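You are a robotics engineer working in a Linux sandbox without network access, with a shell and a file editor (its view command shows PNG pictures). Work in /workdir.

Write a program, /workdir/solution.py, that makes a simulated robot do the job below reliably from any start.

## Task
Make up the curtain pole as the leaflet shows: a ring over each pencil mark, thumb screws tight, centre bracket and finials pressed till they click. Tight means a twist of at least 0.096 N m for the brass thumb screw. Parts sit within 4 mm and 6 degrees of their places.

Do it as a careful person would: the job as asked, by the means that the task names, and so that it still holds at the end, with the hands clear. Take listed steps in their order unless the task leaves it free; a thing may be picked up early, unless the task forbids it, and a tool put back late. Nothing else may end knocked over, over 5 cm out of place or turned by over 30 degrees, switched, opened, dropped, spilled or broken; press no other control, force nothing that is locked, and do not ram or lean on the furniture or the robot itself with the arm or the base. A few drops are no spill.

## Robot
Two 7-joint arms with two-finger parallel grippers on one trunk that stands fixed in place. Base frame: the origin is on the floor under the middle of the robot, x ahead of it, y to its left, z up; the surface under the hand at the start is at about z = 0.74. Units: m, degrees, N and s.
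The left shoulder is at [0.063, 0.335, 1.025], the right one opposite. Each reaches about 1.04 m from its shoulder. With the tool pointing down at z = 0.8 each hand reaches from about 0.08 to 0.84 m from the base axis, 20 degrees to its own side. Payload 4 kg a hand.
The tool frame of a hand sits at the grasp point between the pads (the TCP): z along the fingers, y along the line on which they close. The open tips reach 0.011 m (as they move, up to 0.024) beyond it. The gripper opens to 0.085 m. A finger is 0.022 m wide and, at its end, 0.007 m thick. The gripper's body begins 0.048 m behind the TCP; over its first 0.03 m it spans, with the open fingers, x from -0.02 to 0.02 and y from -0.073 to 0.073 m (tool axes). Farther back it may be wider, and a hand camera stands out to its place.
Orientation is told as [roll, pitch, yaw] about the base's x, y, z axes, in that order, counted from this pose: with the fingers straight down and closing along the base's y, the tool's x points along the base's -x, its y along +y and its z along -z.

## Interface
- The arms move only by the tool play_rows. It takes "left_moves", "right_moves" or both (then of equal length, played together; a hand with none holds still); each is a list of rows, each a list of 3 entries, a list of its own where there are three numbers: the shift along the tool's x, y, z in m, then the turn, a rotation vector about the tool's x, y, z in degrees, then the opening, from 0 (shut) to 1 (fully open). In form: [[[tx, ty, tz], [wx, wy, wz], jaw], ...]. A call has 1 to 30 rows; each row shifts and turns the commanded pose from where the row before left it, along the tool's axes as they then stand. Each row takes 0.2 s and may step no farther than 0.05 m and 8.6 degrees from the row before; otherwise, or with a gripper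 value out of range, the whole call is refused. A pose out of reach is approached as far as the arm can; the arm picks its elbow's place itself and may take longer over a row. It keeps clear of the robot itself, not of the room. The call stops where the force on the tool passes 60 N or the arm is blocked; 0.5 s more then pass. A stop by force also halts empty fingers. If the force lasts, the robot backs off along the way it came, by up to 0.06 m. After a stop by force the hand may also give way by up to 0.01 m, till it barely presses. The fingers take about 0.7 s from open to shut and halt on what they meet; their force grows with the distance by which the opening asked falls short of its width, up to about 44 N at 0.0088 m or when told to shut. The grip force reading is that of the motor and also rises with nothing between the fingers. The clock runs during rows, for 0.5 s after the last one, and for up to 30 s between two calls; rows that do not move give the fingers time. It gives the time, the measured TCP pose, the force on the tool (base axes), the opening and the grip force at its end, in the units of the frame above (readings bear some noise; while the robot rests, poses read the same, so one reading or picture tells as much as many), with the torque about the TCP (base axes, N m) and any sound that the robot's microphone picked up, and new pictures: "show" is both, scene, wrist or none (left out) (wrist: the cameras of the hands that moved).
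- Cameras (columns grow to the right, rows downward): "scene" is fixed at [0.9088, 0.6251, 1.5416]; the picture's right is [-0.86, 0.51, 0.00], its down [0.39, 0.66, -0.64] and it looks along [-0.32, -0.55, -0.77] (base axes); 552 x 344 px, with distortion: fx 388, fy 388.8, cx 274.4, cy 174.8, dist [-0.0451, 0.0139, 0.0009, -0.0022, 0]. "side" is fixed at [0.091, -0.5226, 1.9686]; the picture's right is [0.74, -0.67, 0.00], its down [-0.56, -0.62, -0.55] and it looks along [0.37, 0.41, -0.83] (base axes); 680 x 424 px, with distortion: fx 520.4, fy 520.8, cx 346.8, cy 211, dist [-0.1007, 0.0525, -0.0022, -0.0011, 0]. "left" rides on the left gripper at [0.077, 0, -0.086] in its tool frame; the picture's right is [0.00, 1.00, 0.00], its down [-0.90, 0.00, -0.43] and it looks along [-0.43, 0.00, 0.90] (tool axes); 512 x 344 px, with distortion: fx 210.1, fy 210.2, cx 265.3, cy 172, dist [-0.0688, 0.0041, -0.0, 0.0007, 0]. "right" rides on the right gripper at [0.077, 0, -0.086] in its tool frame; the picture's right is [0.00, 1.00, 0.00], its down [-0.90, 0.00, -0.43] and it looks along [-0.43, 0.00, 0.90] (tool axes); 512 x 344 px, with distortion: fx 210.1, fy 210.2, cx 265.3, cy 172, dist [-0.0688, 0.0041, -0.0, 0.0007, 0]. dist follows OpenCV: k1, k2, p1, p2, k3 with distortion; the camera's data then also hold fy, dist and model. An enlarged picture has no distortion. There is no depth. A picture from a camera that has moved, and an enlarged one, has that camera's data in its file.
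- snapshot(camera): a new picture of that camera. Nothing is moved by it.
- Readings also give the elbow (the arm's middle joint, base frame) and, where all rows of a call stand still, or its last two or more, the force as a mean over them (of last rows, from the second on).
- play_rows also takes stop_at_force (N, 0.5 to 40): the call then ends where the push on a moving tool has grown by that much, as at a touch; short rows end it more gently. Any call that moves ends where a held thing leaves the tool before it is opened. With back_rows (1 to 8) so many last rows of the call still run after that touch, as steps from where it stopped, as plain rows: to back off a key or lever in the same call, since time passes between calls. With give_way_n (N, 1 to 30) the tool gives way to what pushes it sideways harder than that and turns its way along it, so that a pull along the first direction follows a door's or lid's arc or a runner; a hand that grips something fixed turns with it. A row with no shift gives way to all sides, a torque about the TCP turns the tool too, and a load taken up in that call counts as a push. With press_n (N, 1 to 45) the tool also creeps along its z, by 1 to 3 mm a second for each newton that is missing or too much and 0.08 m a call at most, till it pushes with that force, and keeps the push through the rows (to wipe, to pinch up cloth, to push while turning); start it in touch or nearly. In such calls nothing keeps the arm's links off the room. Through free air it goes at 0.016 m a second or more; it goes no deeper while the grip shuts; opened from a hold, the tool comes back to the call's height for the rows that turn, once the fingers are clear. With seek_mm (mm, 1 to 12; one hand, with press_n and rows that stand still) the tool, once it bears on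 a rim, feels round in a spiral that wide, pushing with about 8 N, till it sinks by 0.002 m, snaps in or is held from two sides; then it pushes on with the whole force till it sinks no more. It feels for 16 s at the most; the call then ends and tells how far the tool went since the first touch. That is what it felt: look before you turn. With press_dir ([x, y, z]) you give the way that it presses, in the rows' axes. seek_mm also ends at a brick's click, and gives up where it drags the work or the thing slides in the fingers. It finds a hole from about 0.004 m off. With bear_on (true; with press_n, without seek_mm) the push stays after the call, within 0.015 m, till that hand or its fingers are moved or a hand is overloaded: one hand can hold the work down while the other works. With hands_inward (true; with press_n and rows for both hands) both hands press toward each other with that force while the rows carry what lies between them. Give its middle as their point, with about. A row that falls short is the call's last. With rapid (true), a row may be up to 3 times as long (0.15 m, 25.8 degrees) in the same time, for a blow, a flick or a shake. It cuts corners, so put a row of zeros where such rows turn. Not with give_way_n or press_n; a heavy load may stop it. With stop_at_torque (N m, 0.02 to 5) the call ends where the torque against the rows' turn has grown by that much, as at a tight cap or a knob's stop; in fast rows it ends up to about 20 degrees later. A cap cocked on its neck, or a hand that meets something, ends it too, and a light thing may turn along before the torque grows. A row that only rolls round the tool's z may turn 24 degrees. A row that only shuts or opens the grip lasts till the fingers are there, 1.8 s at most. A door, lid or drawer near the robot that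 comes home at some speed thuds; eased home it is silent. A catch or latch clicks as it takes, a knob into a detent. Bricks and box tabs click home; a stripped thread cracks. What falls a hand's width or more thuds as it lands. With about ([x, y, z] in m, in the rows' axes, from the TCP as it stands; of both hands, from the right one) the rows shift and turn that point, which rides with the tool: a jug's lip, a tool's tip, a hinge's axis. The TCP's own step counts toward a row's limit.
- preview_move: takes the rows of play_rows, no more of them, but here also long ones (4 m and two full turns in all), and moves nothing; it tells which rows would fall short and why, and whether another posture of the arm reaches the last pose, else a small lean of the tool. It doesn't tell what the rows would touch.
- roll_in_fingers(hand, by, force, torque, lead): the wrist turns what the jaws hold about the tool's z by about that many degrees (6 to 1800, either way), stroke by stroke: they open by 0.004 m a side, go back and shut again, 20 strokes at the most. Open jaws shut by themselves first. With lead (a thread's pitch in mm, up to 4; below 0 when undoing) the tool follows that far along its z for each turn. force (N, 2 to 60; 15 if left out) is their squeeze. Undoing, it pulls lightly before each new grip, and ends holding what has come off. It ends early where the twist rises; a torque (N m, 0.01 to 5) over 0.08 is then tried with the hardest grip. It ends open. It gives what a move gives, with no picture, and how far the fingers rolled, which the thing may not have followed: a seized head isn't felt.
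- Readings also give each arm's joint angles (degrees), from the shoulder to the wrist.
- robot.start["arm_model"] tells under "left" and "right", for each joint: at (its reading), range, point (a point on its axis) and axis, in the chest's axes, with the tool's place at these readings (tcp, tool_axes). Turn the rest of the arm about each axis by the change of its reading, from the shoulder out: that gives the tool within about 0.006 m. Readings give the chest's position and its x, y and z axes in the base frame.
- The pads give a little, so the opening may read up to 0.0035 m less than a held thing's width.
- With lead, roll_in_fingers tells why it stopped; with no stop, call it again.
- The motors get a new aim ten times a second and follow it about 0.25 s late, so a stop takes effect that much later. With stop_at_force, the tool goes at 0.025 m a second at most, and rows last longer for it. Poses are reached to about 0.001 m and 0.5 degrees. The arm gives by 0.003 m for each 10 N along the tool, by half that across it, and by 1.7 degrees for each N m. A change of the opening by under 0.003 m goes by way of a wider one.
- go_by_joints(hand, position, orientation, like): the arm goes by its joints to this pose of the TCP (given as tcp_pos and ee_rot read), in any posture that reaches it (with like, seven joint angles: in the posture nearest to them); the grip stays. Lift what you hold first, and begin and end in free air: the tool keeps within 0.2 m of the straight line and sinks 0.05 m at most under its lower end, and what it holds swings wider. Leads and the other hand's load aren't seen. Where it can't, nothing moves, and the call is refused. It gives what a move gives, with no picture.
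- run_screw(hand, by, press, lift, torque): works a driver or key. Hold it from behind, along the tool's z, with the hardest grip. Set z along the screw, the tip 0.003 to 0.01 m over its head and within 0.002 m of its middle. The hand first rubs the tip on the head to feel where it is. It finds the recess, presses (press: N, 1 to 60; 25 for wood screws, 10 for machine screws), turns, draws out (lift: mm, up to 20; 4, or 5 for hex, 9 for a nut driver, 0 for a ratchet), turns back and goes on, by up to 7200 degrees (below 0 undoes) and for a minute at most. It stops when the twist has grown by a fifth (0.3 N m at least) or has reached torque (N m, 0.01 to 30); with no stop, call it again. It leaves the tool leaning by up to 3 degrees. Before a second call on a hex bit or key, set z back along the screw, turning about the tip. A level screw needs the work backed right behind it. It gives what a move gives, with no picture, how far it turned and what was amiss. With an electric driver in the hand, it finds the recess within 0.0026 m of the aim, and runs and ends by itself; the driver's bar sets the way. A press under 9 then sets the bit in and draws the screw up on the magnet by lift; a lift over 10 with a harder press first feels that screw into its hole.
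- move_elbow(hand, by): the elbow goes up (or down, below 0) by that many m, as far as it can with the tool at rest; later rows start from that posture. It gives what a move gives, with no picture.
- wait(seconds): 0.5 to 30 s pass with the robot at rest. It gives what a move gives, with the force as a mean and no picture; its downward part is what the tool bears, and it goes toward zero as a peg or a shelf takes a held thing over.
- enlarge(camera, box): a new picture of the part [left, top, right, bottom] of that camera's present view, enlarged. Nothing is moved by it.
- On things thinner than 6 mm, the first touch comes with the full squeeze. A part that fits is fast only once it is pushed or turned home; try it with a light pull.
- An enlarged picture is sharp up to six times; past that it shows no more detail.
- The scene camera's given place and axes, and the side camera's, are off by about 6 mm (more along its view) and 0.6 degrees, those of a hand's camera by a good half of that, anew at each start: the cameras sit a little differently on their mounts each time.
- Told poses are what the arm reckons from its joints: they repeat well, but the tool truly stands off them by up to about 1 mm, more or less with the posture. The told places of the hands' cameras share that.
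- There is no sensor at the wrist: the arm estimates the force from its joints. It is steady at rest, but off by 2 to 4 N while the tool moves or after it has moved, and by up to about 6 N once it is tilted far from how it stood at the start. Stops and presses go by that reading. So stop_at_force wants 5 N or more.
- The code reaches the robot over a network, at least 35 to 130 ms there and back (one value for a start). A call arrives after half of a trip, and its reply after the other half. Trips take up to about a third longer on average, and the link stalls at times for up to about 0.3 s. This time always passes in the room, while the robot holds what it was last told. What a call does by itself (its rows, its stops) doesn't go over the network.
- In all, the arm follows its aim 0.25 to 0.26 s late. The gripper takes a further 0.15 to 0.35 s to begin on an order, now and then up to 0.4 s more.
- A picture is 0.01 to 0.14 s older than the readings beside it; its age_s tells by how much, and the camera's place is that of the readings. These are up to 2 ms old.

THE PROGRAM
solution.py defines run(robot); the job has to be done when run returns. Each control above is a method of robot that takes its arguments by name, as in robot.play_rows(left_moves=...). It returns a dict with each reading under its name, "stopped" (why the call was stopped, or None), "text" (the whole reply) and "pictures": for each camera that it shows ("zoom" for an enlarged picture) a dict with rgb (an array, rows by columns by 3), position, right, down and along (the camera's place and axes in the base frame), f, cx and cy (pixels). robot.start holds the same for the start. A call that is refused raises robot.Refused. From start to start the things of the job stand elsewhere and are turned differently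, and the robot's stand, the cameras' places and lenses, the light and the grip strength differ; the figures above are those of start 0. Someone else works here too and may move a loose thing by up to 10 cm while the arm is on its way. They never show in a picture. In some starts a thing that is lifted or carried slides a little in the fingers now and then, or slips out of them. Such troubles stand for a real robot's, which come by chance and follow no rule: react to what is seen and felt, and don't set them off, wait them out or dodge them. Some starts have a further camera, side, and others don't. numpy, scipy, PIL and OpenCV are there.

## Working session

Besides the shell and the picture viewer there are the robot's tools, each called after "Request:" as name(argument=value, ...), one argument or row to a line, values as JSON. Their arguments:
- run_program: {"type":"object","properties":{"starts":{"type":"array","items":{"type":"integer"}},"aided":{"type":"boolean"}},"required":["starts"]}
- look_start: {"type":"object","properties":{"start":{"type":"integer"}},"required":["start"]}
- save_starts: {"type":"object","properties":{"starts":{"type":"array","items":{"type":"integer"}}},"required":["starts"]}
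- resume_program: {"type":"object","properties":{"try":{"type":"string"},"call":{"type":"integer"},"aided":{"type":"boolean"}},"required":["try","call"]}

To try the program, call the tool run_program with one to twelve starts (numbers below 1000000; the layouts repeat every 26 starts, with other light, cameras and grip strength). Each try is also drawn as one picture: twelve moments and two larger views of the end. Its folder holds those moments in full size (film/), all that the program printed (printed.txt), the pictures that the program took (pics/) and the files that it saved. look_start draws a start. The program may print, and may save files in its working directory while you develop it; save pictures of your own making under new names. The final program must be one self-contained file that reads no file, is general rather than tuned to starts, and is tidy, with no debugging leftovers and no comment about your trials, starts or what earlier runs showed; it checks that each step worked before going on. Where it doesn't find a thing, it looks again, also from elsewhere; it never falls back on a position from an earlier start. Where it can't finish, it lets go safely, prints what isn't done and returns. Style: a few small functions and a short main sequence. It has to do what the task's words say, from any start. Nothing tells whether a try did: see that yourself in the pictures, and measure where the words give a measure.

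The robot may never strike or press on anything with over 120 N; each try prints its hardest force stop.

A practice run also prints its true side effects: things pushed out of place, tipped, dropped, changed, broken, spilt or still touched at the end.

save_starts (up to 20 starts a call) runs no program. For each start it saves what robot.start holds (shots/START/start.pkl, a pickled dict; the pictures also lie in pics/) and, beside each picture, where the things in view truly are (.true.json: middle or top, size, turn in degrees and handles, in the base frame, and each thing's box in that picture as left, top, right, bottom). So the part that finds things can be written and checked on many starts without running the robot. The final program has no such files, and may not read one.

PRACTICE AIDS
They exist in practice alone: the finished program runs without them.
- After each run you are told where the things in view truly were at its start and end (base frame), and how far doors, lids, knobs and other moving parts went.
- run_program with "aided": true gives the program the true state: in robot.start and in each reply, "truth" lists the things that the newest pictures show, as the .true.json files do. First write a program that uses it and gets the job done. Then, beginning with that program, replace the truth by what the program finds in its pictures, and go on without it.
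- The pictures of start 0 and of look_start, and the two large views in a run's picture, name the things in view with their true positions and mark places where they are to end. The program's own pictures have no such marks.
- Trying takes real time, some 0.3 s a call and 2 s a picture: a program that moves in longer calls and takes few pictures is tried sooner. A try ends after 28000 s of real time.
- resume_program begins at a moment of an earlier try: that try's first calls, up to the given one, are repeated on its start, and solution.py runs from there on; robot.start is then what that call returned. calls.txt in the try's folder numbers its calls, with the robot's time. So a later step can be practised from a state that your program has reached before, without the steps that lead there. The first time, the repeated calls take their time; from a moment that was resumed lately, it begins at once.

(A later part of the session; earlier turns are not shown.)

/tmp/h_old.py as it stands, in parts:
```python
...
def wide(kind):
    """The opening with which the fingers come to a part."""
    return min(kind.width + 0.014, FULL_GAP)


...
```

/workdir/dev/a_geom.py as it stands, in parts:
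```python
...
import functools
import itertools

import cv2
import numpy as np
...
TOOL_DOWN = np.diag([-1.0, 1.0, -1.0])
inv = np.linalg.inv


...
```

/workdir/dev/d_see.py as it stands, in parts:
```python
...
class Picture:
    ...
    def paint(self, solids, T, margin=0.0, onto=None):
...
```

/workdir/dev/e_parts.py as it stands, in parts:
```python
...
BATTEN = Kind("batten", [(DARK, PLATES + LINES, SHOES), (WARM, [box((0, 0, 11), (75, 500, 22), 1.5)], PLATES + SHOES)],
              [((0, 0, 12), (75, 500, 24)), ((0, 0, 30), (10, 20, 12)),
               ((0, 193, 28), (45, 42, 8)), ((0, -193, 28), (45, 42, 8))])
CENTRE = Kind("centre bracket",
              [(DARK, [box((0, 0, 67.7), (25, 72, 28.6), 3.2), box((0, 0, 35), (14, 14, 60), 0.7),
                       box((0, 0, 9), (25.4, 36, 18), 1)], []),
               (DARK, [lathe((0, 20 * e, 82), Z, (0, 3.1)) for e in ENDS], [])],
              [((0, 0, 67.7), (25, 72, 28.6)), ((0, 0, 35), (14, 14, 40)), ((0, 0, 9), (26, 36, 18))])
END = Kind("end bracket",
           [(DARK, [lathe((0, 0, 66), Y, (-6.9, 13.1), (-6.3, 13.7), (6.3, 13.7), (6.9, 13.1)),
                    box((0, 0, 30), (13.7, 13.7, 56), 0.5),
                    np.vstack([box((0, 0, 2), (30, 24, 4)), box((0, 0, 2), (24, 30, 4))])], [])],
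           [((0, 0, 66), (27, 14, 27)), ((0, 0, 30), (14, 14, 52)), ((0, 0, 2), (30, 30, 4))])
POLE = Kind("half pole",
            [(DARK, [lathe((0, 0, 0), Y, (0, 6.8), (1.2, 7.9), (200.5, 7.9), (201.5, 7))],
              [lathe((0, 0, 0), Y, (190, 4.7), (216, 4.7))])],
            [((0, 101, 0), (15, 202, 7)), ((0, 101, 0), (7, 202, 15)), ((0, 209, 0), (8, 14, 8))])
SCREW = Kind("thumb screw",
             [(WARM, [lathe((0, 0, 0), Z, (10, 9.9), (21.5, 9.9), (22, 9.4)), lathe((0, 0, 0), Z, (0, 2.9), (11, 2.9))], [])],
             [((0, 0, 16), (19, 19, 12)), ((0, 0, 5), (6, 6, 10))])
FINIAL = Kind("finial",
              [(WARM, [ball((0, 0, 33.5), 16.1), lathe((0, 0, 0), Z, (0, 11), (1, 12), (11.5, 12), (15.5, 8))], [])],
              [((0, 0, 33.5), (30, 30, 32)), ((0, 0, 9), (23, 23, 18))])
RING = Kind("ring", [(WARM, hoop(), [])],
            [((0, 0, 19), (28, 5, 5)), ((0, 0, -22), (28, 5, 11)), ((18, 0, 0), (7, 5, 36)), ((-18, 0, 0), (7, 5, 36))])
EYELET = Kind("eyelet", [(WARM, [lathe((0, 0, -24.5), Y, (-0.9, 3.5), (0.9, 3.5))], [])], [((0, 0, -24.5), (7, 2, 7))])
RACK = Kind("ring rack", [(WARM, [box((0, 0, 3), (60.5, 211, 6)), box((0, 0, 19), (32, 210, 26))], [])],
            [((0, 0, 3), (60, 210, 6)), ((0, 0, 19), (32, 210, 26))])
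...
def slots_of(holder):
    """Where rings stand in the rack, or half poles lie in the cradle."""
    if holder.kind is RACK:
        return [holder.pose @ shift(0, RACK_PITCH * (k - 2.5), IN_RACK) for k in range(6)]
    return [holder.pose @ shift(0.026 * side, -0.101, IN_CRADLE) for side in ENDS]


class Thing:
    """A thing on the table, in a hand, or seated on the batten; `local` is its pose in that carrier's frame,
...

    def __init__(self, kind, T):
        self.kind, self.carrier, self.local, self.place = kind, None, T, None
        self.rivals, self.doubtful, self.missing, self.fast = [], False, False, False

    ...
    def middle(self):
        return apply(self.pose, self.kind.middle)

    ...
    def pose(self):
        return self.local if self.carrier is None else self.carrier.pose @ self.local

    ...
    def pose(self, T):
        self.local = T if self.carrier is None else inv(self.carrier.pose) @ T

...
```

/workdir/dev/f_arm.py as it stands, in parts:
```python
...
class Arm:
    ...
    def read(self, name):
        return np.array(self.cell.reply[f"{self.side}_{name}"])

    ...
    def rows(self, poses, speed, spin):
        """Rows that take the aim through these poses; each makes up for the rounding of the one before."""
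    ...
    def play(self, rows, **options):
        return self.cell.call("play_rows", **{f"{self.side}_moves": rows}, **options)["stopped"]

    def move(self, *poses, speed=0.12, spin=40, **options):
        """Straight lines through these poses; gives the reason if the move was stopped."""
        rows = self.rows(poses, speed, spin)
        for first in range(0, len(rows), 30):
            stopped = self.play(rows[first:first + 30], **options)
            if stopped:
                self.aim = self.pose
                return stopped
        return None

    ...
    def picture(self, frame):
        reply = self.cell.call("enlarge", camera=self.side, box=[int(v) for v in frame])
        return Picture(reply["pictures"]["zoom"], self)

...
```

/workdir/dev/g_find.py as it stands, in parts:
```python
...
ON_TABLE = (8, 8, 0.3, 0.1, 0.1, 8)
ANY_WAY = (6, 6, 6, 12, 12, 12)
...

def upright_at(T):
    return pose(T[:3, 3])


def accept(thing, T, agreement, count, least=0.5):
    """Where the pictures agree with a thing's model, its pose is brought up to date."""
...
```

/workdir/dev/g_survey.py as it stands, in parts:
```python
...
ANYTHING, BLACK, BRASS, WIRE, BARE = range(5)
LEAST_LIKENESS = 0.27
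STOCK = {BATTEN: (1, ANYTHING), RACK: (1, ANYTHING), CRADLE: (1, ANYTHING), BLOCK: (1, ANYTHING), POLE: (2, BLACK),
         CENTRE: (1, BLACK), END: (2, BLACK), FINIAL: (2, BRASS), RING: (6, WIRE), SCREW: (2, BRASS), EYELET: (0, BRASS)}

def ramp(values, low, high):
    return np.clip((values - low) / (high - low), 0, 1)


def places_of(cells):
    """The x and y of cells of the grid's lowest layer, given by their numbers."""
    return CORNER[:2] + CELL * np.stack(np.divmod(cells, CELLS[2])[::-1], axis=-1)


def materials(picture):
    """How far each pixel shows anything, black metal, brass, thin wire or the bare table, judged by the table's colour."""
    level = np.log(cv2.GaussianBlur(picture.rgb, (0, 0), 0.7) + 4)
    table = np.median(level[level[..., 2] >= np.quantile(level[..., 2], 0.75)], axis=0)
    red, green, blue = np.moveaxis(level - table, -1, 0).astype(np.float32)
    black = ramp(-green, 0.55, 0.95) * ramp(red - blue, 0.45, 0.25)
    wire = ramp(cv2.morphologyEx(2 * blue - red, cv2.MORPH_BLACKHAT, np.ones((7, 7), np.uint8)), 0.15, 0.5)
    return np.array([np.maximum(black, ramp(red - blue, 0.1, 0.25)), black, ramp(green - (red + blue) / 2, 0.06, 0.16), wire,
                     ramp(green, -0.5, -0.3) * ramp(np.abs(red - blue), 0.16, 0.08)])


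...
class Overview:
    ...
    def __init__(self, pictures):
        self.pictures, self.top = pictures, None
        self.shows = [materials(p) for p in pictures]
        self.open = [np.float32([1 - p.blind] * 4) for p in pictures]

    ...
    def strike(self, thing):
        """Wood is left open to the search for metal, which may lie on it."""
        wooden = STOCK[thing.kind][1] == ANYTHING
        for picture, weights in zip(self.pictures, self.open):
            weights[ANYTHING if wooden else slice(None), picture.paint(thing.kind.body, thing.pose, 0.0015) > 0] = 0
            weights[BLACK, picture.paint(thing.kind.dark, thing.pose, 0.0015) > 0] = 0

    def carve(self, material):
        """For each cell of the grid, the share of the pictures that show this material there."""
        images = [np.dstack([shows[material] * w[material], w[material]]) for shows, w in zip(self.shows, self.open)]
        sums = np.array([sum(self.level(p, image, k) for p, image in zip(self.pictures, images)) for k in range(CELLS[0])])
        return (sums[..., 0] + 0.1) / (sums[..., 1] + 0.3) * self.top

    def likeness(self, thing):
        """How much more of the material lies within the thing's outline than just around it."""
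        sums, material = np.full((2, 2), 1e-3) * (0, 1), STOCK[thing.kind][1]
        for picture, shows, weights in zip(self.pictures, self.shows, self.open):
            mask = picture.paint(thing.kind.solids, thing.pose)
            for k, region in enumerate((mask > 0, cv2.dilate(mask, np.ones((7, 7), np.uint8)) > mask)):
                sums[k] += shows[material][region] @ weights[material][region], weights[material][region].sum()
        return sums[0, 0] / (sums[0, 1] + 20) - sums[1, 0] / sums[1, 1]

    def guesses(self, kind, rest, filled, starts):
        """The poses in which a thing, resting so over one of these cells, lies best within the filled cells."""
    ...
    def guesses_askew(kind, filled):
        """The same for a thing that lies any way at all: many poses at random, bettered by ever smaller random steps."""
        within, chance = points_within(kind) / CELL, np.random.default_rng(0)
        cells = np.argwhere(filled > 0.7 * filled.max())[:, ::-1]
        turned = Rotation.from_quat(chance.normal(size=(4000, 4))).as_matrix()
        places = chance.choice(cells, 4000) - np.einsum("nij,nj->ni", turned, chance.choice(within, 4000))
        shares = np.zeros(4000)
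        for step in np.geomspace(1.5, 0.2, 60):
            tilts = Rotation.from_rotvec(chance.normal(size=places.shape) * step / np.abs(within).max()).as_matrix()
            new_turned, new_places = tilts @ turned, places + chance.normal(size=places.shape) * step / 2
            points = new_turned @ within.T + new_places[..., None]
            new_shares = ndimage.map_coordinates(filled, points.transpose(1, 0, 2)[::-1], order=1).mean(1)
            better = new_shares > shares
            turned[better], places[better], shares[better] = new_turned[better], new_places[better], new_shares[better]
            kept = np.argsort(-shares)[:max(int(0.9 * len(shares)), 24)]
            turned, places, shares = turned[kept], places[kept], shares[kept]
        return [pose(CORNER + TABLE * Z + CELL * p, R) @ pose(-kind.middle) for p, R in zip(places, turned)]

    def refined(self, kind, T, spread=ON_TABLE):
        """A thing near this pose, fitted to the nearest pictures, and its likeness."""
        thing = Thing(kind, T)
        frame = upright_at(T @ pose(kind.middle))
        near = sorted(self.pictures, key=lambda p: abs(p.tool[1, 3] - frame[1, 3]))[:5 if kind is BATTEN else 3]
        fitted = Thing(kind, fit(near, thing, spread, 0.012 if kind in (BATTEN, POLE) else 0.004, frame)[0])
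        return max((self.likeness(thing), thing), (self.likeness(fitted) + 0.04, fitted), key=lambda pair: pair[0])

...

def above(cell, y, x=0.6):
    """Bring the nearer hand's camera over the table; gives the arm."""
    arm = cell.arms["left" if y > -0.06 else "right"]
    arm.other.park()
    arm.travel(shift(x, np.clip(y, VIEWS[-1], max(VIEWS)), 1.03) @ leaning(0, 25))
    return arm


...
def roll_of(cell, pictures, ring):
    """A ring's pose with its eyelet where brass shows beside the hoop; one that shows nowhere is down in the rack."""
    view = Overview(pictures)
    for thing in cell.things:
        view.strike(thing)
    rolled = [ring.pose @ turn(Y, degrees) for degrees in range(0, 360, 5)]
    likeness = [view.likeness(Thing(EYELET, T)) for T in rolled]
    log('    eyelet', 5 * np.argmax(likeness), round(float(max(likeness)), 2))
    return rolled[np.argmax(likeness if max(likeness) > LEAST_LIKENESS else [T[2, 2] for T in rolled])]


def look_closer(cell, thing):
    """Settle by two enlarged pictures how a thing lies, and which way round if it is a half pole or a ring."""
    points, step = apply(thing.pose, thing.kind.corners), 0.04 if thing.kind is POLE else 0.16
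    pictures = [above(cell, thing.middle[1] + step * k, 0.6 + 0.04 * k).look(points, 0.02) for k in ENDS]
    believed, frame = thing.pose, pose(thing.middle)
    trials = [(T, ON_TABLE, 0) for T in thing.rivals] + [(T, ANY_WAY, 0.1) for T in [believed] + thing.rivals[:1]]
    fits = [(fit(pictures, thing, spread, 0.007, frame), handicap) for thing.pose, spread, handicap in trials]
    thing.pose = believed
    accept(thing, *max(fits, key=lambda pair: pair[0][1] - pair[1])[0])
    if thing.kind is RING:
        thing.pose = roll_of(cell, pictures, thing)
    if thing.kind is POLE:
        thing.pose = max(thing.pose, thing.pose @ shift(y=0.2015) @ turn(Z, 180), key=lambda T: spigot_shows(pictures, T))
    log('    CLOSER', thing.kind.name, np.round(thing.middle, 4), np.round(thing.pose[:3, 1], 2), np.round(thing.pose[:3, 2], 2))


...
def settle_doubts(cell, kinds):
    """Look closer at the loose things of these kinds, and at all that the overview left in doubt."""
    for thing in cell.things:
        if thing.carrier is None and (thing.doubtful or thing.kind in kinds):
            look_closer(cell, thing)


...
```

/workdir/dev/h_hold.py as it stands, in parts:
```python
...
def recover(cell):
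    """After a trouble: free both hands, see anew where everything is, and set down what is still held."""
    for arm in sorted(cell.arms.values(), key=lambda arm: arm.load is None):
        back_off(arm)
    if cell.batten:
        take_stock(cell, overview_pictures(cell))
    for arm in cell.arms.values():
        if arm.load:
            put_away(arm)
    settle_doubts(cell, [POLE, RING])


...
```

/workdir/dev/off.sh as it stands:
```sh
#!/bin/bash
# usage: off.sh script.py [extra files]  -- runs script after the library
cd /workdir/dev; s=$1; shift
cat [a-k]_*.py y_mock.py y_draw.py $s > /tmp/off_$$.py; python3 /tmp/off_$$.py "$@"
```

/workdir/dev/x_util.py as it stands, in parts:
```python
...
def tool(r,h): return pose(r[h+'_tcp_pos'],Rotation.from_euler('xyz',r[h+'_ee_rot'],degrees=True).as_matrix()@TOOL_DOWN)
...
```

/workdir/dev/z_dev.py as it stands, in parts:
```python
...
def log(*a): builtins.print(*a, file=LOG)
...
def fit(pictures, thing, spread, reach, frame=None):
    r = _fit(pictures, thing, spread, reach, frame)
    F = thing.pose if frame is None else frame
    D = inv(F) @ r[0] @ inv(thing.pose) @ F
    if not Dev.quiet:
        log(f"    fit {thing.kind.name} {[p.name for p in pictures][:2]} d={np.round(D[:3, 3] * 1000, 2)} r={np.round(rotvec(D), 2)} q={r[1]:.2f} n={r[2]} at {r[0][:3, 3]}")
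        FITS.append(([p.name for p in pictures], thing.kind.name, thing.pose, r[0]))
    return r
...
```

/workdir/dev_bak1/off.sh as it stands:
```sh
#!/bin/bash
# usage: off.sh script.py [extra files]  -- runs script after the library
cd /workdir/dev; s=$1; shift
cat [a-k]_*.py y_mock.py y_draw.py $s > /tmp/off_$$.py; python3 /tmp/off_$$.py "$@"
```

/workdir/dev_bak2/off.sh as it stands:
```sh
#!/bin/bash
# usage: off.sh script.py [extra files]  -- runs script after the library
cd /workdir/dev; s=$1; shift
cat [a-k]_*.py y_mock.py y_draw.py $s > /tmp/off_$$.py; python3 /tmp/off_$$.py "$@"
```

View /workdir/pics/m3.png

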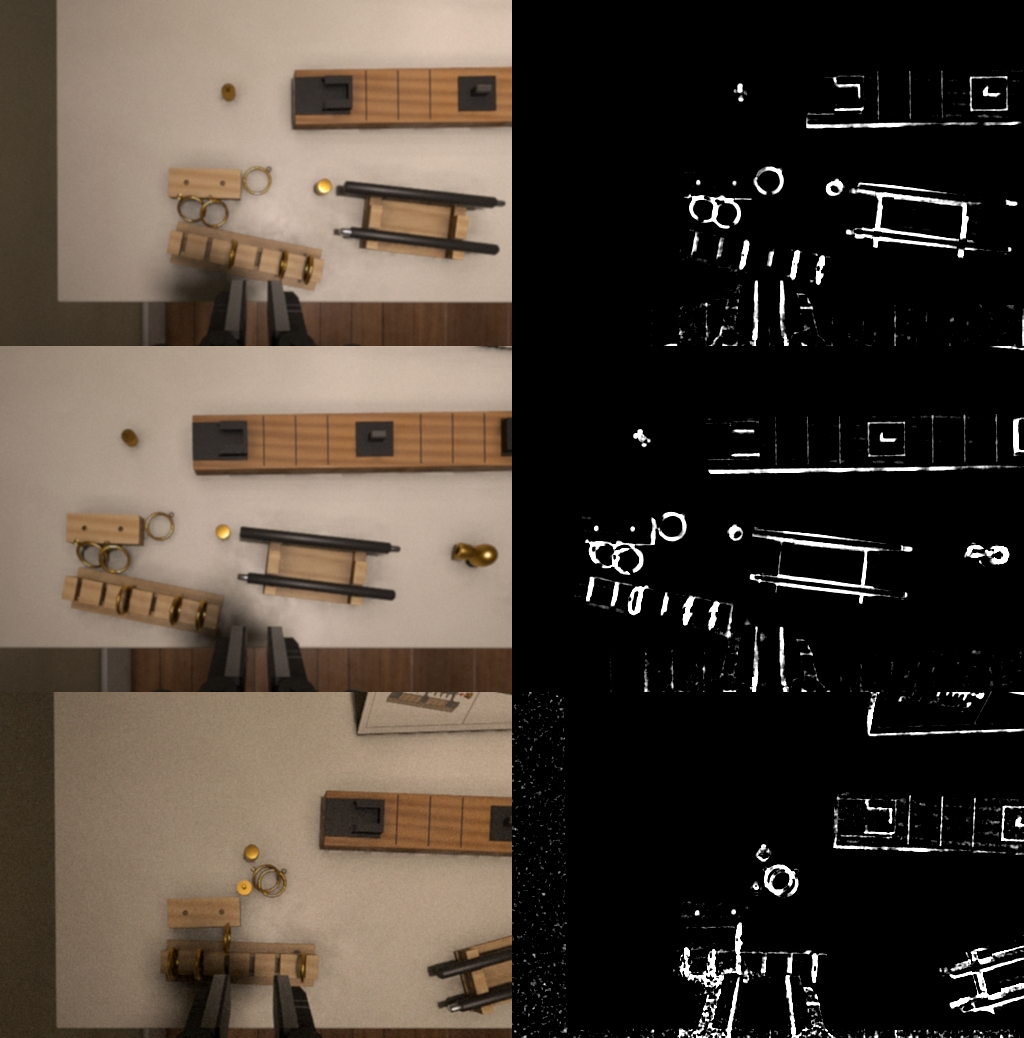

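```bash
cd /workdir/dev && python3 - <<'EOF'
def rep(a,b):
    global s
    assert s.count(a)==1,(a,s.count(a))
    s=s.replace(a,b)
s=open('g_survey.py').read()
rep('''def materials(picture):''','''def short_lines(level):
    """Thin dark lines in an image, without those that run straight across it for longer than a ring is wide."""
    lines = ramp(cv2.morphologyEx(level, cv2.MORPH_BLACKHAT, np.ones((7, 7), np.uint8)), 0.15, 0.5)
    bars = [cv2.line(np.zeros((49, 49), np.uint8), (0, 24 - k), (48, 24 + k), 1) for k in range(-16, 17)]
    long = np.max([cv2.morphologyEx(cv2.dilate(lines, None), cv2.MORPH_OPEN, bar) for bar in bars], axis=0)
    return np.maximum(lines - long, 0)


def materials(picture):''')
rep('''    wire = ramp(cv2.morphologyEx(2 * blue - red, cv2.MORPH_BLACKHAT, np.ones((7, 7), np.uint8)), 0.15, 0.5)
    return np.array([np.maximum(black, ramp(red - blue, 0.1, 0.25)), black, ramp(green - (red + blue) / 2, 0.06, 0.16), wire,
                     ramp(green''','''    return np.array([np.maximum(black, ramp(red - blue, 0.1, 0.25)), black, ramp(green - (red + blue) / 2, 0.06, 0.16),
                     short_lines(2 * blue - red), ramp(green''')
rep("weights[BLACK, picture.paint","weights[:, picture.paint")
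open('g_survey.py','w').write(s)
EOF
./off.sh y_mat.txt 032_start205:-6 032_start205:-7 032_start201:-6; cp ../pics/m2.png ../pics/m3.png;  V=1 ./off.sh y_dropsurvey.txt 032_start201 032_start202 032_start204 032_start205 | grep -B1 "ring\|slots" | grep -v "bracket\|pole\|batten\|^--\|screw\|finial" | cut -c1-110
```

```text
    ring rack 0.85 [0.604 0.281 0.756] False 0
    slots [0.37, 0.41, 0.1, 0.07, 0.11, 0.29]
    slots [0.58, 0.6]
      askew 0.38 0.55
    ring 0.55 [0.639 0.297 0.767] True 0
      askew 0.38 0.41
    ring 0.38 [0.724 0.247 0.742] False 1
      askew 0.45 0.35
    ring 0.45 [0.715 0.235 0.742] False 1
   ring [0.604, 0.366, 0.778] 0 -> [ 2. -0.  0.] 90 1
   ring [0.603, 0.332, 0.778] 0 -> [3. 0. 0.] 90 1
   ring [0.633, 0.297, 0.774] 118 -> [ 6.  0. -7.] 91 0
   ring [0.723, 0.246, 0.746] 78 -> [ 1.  1. -4.] 0 1
   ring [0.717, 0.233, 0.742] 90 -> [-2.  2.  0.] 0 1
   ring [0.598, 0.197, 0.778] 15 -> [ 1. -0.  0.] 90 1
    ring rack 0.83 [0.577 0.102 0.756] False 0
    slots [0.44, 0.45, 0.07, 0.12, 0.13, 0.12]
    slots [0.54, 0.53]
      askew 0.68 0.72
    ring 0.68 [0.641 0.118 0.742] False 1
      askew 0.6 0.57
    ring 0.6 [0.632 0.014 0.742] False 1
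      askew 0.62 0.64
    ring 0.62 [ 0.642 -0.009  0.742] False 1
      askew 0.3 0.43
    ring 0.43 [0.588 0.123 0.785] True 0
   ring [0.593, 0.184, 0.778] 1 -> [-2.  1.  0.] 90 1
   ring [0.587, 0.15, 0.778] 1 -> [-2.  2.  0.] 90 1
   ring [0.589, 0.119, 0.78] 42 -> [-1.  4.  5.] 75 0
   ring [0.644, 0.115, 0.742] 90 -> [-3.  3.  0.] 0 1
   ring [0.635, 0.007, 0.746] 98 -> [-3.  7. -4.] 0 1
   ring [0.643, -0.008, 0.742] 90 -> [-1. -1.  0.] 0 1
    ring rack 0.87 [0.578 0.238 0.756] False 0
    slots [0.43, 0.06, 0.4, 0.05, 0.08, 0.05]
    slots [0.62, 0.73]
      askew 0.47 0.71
    ring 0.71 [0.661 0.269 0.752] True 0
      askew 0.47 0.48
    ring 0.47 [0.682 0.211 0.742] False 1
      askew 0.65 0.61
    ring 0.65 [0.688 0.199 0.742] False 1
      askew 0.4 0.48
    ring 0.48 [0.645 0.11  0.756] True 1
   ring [0.583, 0.324, 0.778] 0 -> [-0. -0.  0.] 90 1
   ring [0.665, 0.271, 0.754] 84 -> [-4. -2. -2.] 41 0
   ring [0.58, 0.256, 0.778] 0 -> [-2. -1.  0.] 90 1
   ring [0.688, 0.213, 0.746] 85 -> [-6. -2. -4.] 0 1
   ring [0.691, 0.2, 0.742] 90 -> [-3. -1.  0.] 0 1
   ring [0.644, 0.105, 0.754] 63 -> [1. 5. 2.] 138 1
    ring rack 0.84 [0.623 0.275 0.756] False 0
    slots [0.13, 0.16, 0.43, 0.08, 0.38, 0.41]
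    slots [0.67, 0.71]
      askew 0.62 0.61
    ring 0.62 [0.731 0.262 0.742] False 1
      askew 0.5 0.55
    ring 0.55 [0.68  0.321 0.744] True 1
      askew 0.36 0.42
    ring 0.42 [0.687 0.352 0.751] True 1
   ring [0.691, 0.352, 0.754] 116 -> [-4.  0. -3.] 32 1
   ring [0.685, 0.319, 0.753] 117 -> [-5.  2. -9.] 167 1
   ring [0.626, 0.29, 0.778] 0 -> [1. 1. 0.] 90 1
   ring [0.734, 0.256, 0.742] 90 -> [-3.  6.  0.] 0 1
   ring [0.613, 0.224, 0.778] 0 -> [-0.  2.  0.] 90 1
   ring [0.606, 0.191, 0.778] 14 -> [ 0.  2. -0.] 90 1
```

```bash
cd /workdir/dev && python3 - <<'EOF'
def rep(a,b):
    global s
    assert s.count(a)==1,(a,s.count(a))
    s=s.replace(a,b)
s=open('g_survey.py').read()
rep(", EYELET: (0, BRASS)}","}")
rep('''    def likeness(self, thing):
        """How much more of the material lies within the thing's outline than just around it."""
        sums, material = np.full((2, 2), 1e-3) * (0, 1), STOCK[thing.kind][1]
''','''    def likeness(self, kind, T, material):
        """How much more of the material lies within a thing's outline than just around it."""
        sums = np.full((2, 2), 1e-3) * (0, 1)
''')
rep("mask = picture.paint(thing.kind.solids, thing.pose)","mask = picture.paint(kind.solids, T)")
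rep('''        cells = np.argwhere(filled > 0.7''','''        filled = filled - ndimage.uniform_filter(filled, (1, 31, 31))
        cells = np.argwhere(filled > 0.7''')
a=s.index('    def refined('); b=s.index('def above(')
s=s[:a]+'''    def refined(self, kind, guesses, material, spread=ON_TABLE):
        """The likeness and the pose of the best guess, fitted to the nearest pictures."""
        best = max(((self.likeness(kind, T, material), T) for T in guesses), key=first)
        thing = Thing(kind, best[1])
        near = sorted(self.pictures, key=lambda p: abs(p.tool[1, 3] - thing.middle[1]))[:5 if kind is BATTEN else 3]
        fitted = fit(near, thing, spread, 0.012 if kind in (BATTEN, POLE) else 0.004, pose(thing.middle))[0]
        return max(best, (self.likeness(kind, fitted, material) + 0.04, fitted), key=first)

    def find(self, kind):
        """The thing of this kind that shows best, if any; its rivals are the resting poses that show about as well."""
        material = STOCK[kind][1]
        filled = self.carve(material)
        starts = np.flatnonzero(ndimage.maximum_filter(filled[:20].max(0), 15 if kind is RING else 3) > 0.5)
        if not len(starts):
            return None
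        best, T = max((self.refined(kind, self.guesses(kind, rest, filled, starts), material) for rest in kind.rests), key=first)
        thing = Thing(kind, T)
        if material != ANYTHING:
            likeness, T = self.refined(kind, self.guesses_askew(kind, filled), material, ANY_WAY)
            log('      askew', round(float(best), 2), round(float(likeness), 2))
            if likeness > best + 0.04:
                best, thing.pose, thing.doubtful = likeness, T, True
            nearest = starts[np.argsort(np.linalg.norm(places_of(starts) - thing.middle[:2], axis=1))[:100]]
            rivals = [self.refined(kind, self.guesses(kind, rest, filled, nearest), material) for rest in kind.rests]
            thing.rivals = [T for likeness, T in rivals if likeness > best - 0.12]
            thing.doubtful |= len(thing.rivals) > 1
        log('   ', kind.name, round(float(best), 2), np.round(thing.middle, 3), thing.doubtful, len(thing.rivals))
        return thing if best > LEAST_LIKENESS else None

    def held_by(self, holder):
        """The rings that stand in the rack, or the half poles that lie in the cradle."""
        kind, material = (RING, BRASS) if holder.kind is RACK else (POLE, BLACK)
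        found = [self.refined(kind, [T], material) for T in slots_of(holder)]
        log('    slots', [round(float(s), 2) for s, _ in found])
        return [Thing(kind, T, rivals=[T]) for likeness, T in found if likeness > LEAST_LIKENESS]


'''+s[b:]
rep("view.likeness(Thing(EYELET, T))","view.likeness(EYELET, T, BRASS)")
rep("[(T, ANY_WAY, 0.1) for T in [believed] + thing.rivals[:1]]","[(T, ANY_WAY, 0.1) for T in [believed] + thing.rivals]")
open('g_survey.py','w').write(s)
s=open('e_parts.py').read()
rep("def __init__(self, kind, T):","def __init__(self, kind, T, rivals=()):")
rep("self.fast = [], False, False, False","self.fast = list(rivals), False, False, False")
open('e_parts.py','w').write(s)
s=open('a_geom.py').read()
rep("inv = np.linalg.inv\n","inv, first = np.linalg.inv, operator.itemgetter(0)\n")
rep("import itertools\n","import itertools\nimport operator\n")
open('a_geom.py','w').write(s)
s=open('f_arm.py').read()
rep('''        for first in range(0, len(rows), 30):
            stopped = self.play(rows[first:first + 30], **options)''','''        for k in range(0, len(rows), 30):
            stopped = self.play(rows[k:k + 30], **options)''')
open('f_arm.py','w').write(s)
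s=open('g_find.py').read()
rep('''def upright_at(T):
    return pose(T[:3, 3])


''','')
open('g_find.py','w').write(s)
s=open('h_hold.py').read()
rep("settle_doubts(cell, [POLE, RING])","settle_doubts(cell, [CENTRE, POLE, SCREW, RING, END, FINIAL])")
open('h_hold.py','w').write(s)
EOF
grep -n "upright_at\|survey(" [a-k]_*.py; V=1 ./off.sh y_dropsurvey.txt 032_start205 | cut -c1-110 | grep -v "^   [a-z]"; sed -i 's/^    sheet(\[draw.*//' y_survey.txt; (CAL=1 OMP_NUM_THREADS=1 ./off.sh y_survey.txt $(cd ../runs; ls -d 028_* ) > /tmp/a.txt 2>&1 &  CAL=1 OMP_NUM_THREADS=1 ./off.sh y_survey.txt $(cd ../runs; ls -d 031_* 032_*) >/tmp/b.txt 2>&1; wait); cat /tmp/a.txt /tmp/b.txt
```

```text
    batten 0.98 [ 0.847 -0.043  0.758] False 0
    ring rack 0.84 [0.623 0.275 0.756] False 0
    slots [0.04, 0.07, 0.42, 0.04, 0.36, 0.4]
    pole cradle 0.63 [0.67  0.037 0.752] False 0
    slots [0.67, 0.71]
    screw block 0.7 [0.725 0.333 0.749] False 0
      askew 0.88 0.89
    centre bracket 0.88 [ 0.796 -0.504  0.753] False 1
      askew 0.84 0.84
    end bracket 0.84 [ 0.729 -0.332  0.78 ] False 1
      askew 0.79 0.79
    end bracket 0.79 [ 0.648 -0.361  0.78 ] False 1
      askew 0.79 0.78
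    finial 0.79 [ 0.63  -0.272  0.765] False 1
      askew 0.75 0.78
    finial 0.75 [ 0.691 -0.189  0.755] False 1
      askew 0.62 0.63
    ring 0.62 [0.731 0.262 0.742] False 1
      askew 0.5 0.56
    ring 0.56 [0.68  0.322 0.745] True 1
      askew 0.36 0.42
    ring 0.42 [0.687 0.352 0.753] True 1
      askew 0.7 0.7
    thumb screw 0.7 [0.721 0.167 0.751] True 3
      askew 0.63 0.63
    thumb screw 0.63 [0.856 0.3   0.751] True 3
032_start205 26s 19
028_start104 26s 19 [ 0.5  -0.55  0.64] ['half 14mm -180deg tilt0']
028_start105 25s 19 [ 0.51 -0.69  0.5 ] ['half 18mm -180deg tilt0']
028_start107 26s 19 [ 0.56 -0.75  0.45] ['half 15mm 179deg tilt0']
028_start109 28s 19 [ 0.51 -0.65  0.54] ['half 15mm -180deg tilt0']
028_start112 25s 19 [ 0.51 -0.6   0.59] ['half 12mm -180deg tilt0']
028_start114 27s 19 [ 0.56 -0.7   0.49] ['half 12mm 180deg tilt0']
028_start117 26s 19 [ 0.61 -0.7   0.5 ] ['thum 4mm 0deg tilt180', 'half 12mm 180deg tilt0']
028_start122 30s 19 [ 0.51 -0.65  0.54] ['half 14mm 180deg tilt0']
031_start157 26s 19 [ 0.51 -0.7   0.49] ['half 10mm -180deg tilt0']
031_start160 25s 19 [ 0.51 -0.55  0.65] ['half 13mm 180deg tilt0']
031_start167 26s 19 [ 0.51 -0.64  0.55] ['half 16mm 180deg tilt0']
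031_start168 25s 19 [ 0.51 -0.7   0.49] ['half 12mm -180deg tilt0']
032_start201 25s 19 [ 0.51 -0.65  0.55] ['half 15mm -180deg tilt0']
032_start202 25s 19 [ 0.51 -0.75  0.44] ['end  1mm -4deg tilt0', 'half 13mm 180deg tilt0']
032_start204 41s 19 [ 0.51 -0.64  0.55] ['half 16mm 180deg tilt0']
032_start205 24s 19 [ 0.56 -0.65  0.55] ['half 14mm -180deg tilt0']
```

```bash
cd /workdir/dev; ls -la; wc -l [a-k]_*.py z_dev.py m_*.py; cat build.sh; cat off.sh
```

```text
total 288
drwxr-xr-x  2 agent agent  4096 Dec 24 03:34 .
drwxr-xr-x 10 agent agent  4096 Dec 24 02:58 ..
-rw-r--r--  1 agent agent  1984 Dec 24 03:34 a_geom.py
-rw-r--r--  1 agent agent  3099 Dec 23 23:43 b_kin.py
-rwxr-xr-x  1 agent agent   434 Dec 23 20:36 build.sh
-rw-r--r--  1 agent agent  3651 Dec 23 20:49 c_shape.py
-rw-r--r--  1 agent agent   600 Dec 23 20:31 cal_009_start0.pkl
-rw-r--r--  1 agent agent   600 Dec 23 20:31 cal_009_start21.pkl
-rw-r--r--  1 agent agent  9732 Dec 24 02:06 d_see.py
-rw-r--r--  1 agent agent  7128 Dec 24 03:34 e_parts.py
-rw-r--r--  1 agent agent 14924 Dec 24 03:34 f_arm.py
-rw-r--r--  1 agent agent  4131 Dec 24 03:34 g_find.py
-rw-r--r--  1 agent agent 14653 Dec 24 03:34 g_survey.py
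-rw-r--r--  1 agent agent 14145 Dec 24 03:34 h_hold.py
-rw-r--r--  1 agent agent 20250 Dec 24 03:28 i_steps.py
-rw-r--r--  1 agent agent   794 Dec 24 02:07 k_main.py
-rw-r--r--  1 agent agent  1499 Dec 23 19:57 lib0.py
-rw-r--r--  1 agent agent  1006 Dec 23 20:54 m_1.py
-rw-r--r--  1 agent agent  1447 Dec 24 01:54 m_10.py
-rw-r--r--  1 agent agent  1407 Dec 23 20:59 m_2.py
-rw-r--r--  1 agent agent  1714 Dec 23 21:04 m_3.py
-rw-r--r--  1 agent agent   303 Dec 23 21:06 m_3a.py
-rw-r--r--  1 agent agent  1111 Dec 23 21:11 m_4.py
-rw-r--r--  1 agent agent  1183 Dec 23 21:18 m_5.py
-rw-r--r--  1 agent agent  1692 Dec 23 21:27 m_6.py
-rw-r--r--  1 agent agent  2174 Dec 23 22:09 m_7.py
-rw-r--r--  1 agent agent   785 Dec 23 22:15 m_8.py
-rw-r--r--  1 agent agent   423 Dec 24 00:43 m_9.py
-rw-r--r--  1 agent agent  1959 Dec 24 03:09 m_drop.py
-rw-r--r--  1 agent agent  1962 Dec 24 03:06 m_full.py
-rw-r--r--  1 agent agent  1957 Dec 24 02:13 m_quick.py
-rw-r--r--  1 agent agent   533 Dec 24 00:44 m_survey.py
-rw-r--r--  1 agent agent  1028 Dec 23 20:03 mont.py
-rwxr-xr-x  1 agent agent   199 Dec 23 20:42 off.sh
-rwxr-xr-x  1 agent agent   299 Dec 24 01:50 sec.sh
-rw-r--r--  1 agent agent   385 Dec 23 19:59 truth.py
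-rw-r--r--  1 agent agent   705 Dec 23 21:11 v.py
-rw-r--r--  1 agent agent  2837 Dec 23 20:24 x_util.py
-rw-r--r--  1 agent agent   525 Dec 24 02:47 y_all.txt
-rw-r--r--  1 agent agent  1182 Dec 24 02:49 y_bench.txt
-rw-r--r--  1 agent agent  2268 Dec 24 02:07 y_draw.py
-rw-r--r--  1 agent agent  1202 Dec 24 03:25 y_dropsurvey.txt
-rw-r--r--  1 agent agent   222 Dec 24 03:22 y_dropv.txt
-rw-r--r--  1 agent agent   286 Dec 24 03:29 y_mat.txt
-rw-r--r--  1 agent agent  1081 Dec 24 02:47 y_match.txt
-rw-r--r--  1 agent agent  3368 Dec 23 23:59 y_mock.py
-rw-r--r--  1 agent agent  1387 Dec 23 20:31 y_off.py
-rw-r--r--  1 agent agent   136 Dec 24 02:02 y_plain.txt
-rw-r--r--  1 agent agent  1753 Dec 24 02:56 y_seam.txt
-rw-r--r--  1 agent agent  2421 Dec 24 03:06 y_seq.txt
-rw-r--r--  1 agent agent  2313 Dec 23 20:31 y_shape.py
-rw-r--r--  1 agent agent  1231 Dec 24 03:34 y_survey.txt
-rw-r--r--  1 agent agent  8522 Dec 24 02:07 z_dev.py
    80 a_geom.py
    64 b_kin.py
    74 c_shape.py
   199 d_see.py
   139 e_parts.py
   327 f_arm.py
    86 g_find.py
   255 g_survey.py
   312 h_hold.py
   455 i_steps.py
    18 k_main.py
   113 z_dev.py
    25 m_1.py
    27 m_10.py
    27 m_2.py
    33 m_3.py
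     6 m_3a.py
    19 m_4.py
    20 m_5.py
    24 m_6.py
    37 m_7.py
    15 m_8.py
     7 m_9.py
    32 m_drop.py
    36 m_full.py
    37 m_quick.py
    15 m_survey.py
  2482 total
#!/bin/bash
# usage: build.sh main.py [state.pkl]
cd /workdir/dev
cat [a-k]_*.py z_dev.py > /workdir/solution.py
if [ -n "$2" ]; then python3 -c "
import base64,zlib,sys,pickle
b=open('$2','rb').read(); print('STATE=%r'%base64.b64encode(zlib.compress(b)).decode()); print('resume at call',pickle.loads(b)['calls'],file=sys.stderr)" >> /workdir/solution.py; fi
cat $1 >> /workdir/solution.py
python3 -m py_compile /workdir/solution.py
#!/bin/bash
# usage: off.sh script.py [extra files]  -- runs script after the library
cd /workdir/dev; s=$1; shift
cat [a-k]_*.py y_mock.py y_draw.py $s > /tmp/off_$$.py; python3 /tmp/off_$$.py "$@"
```

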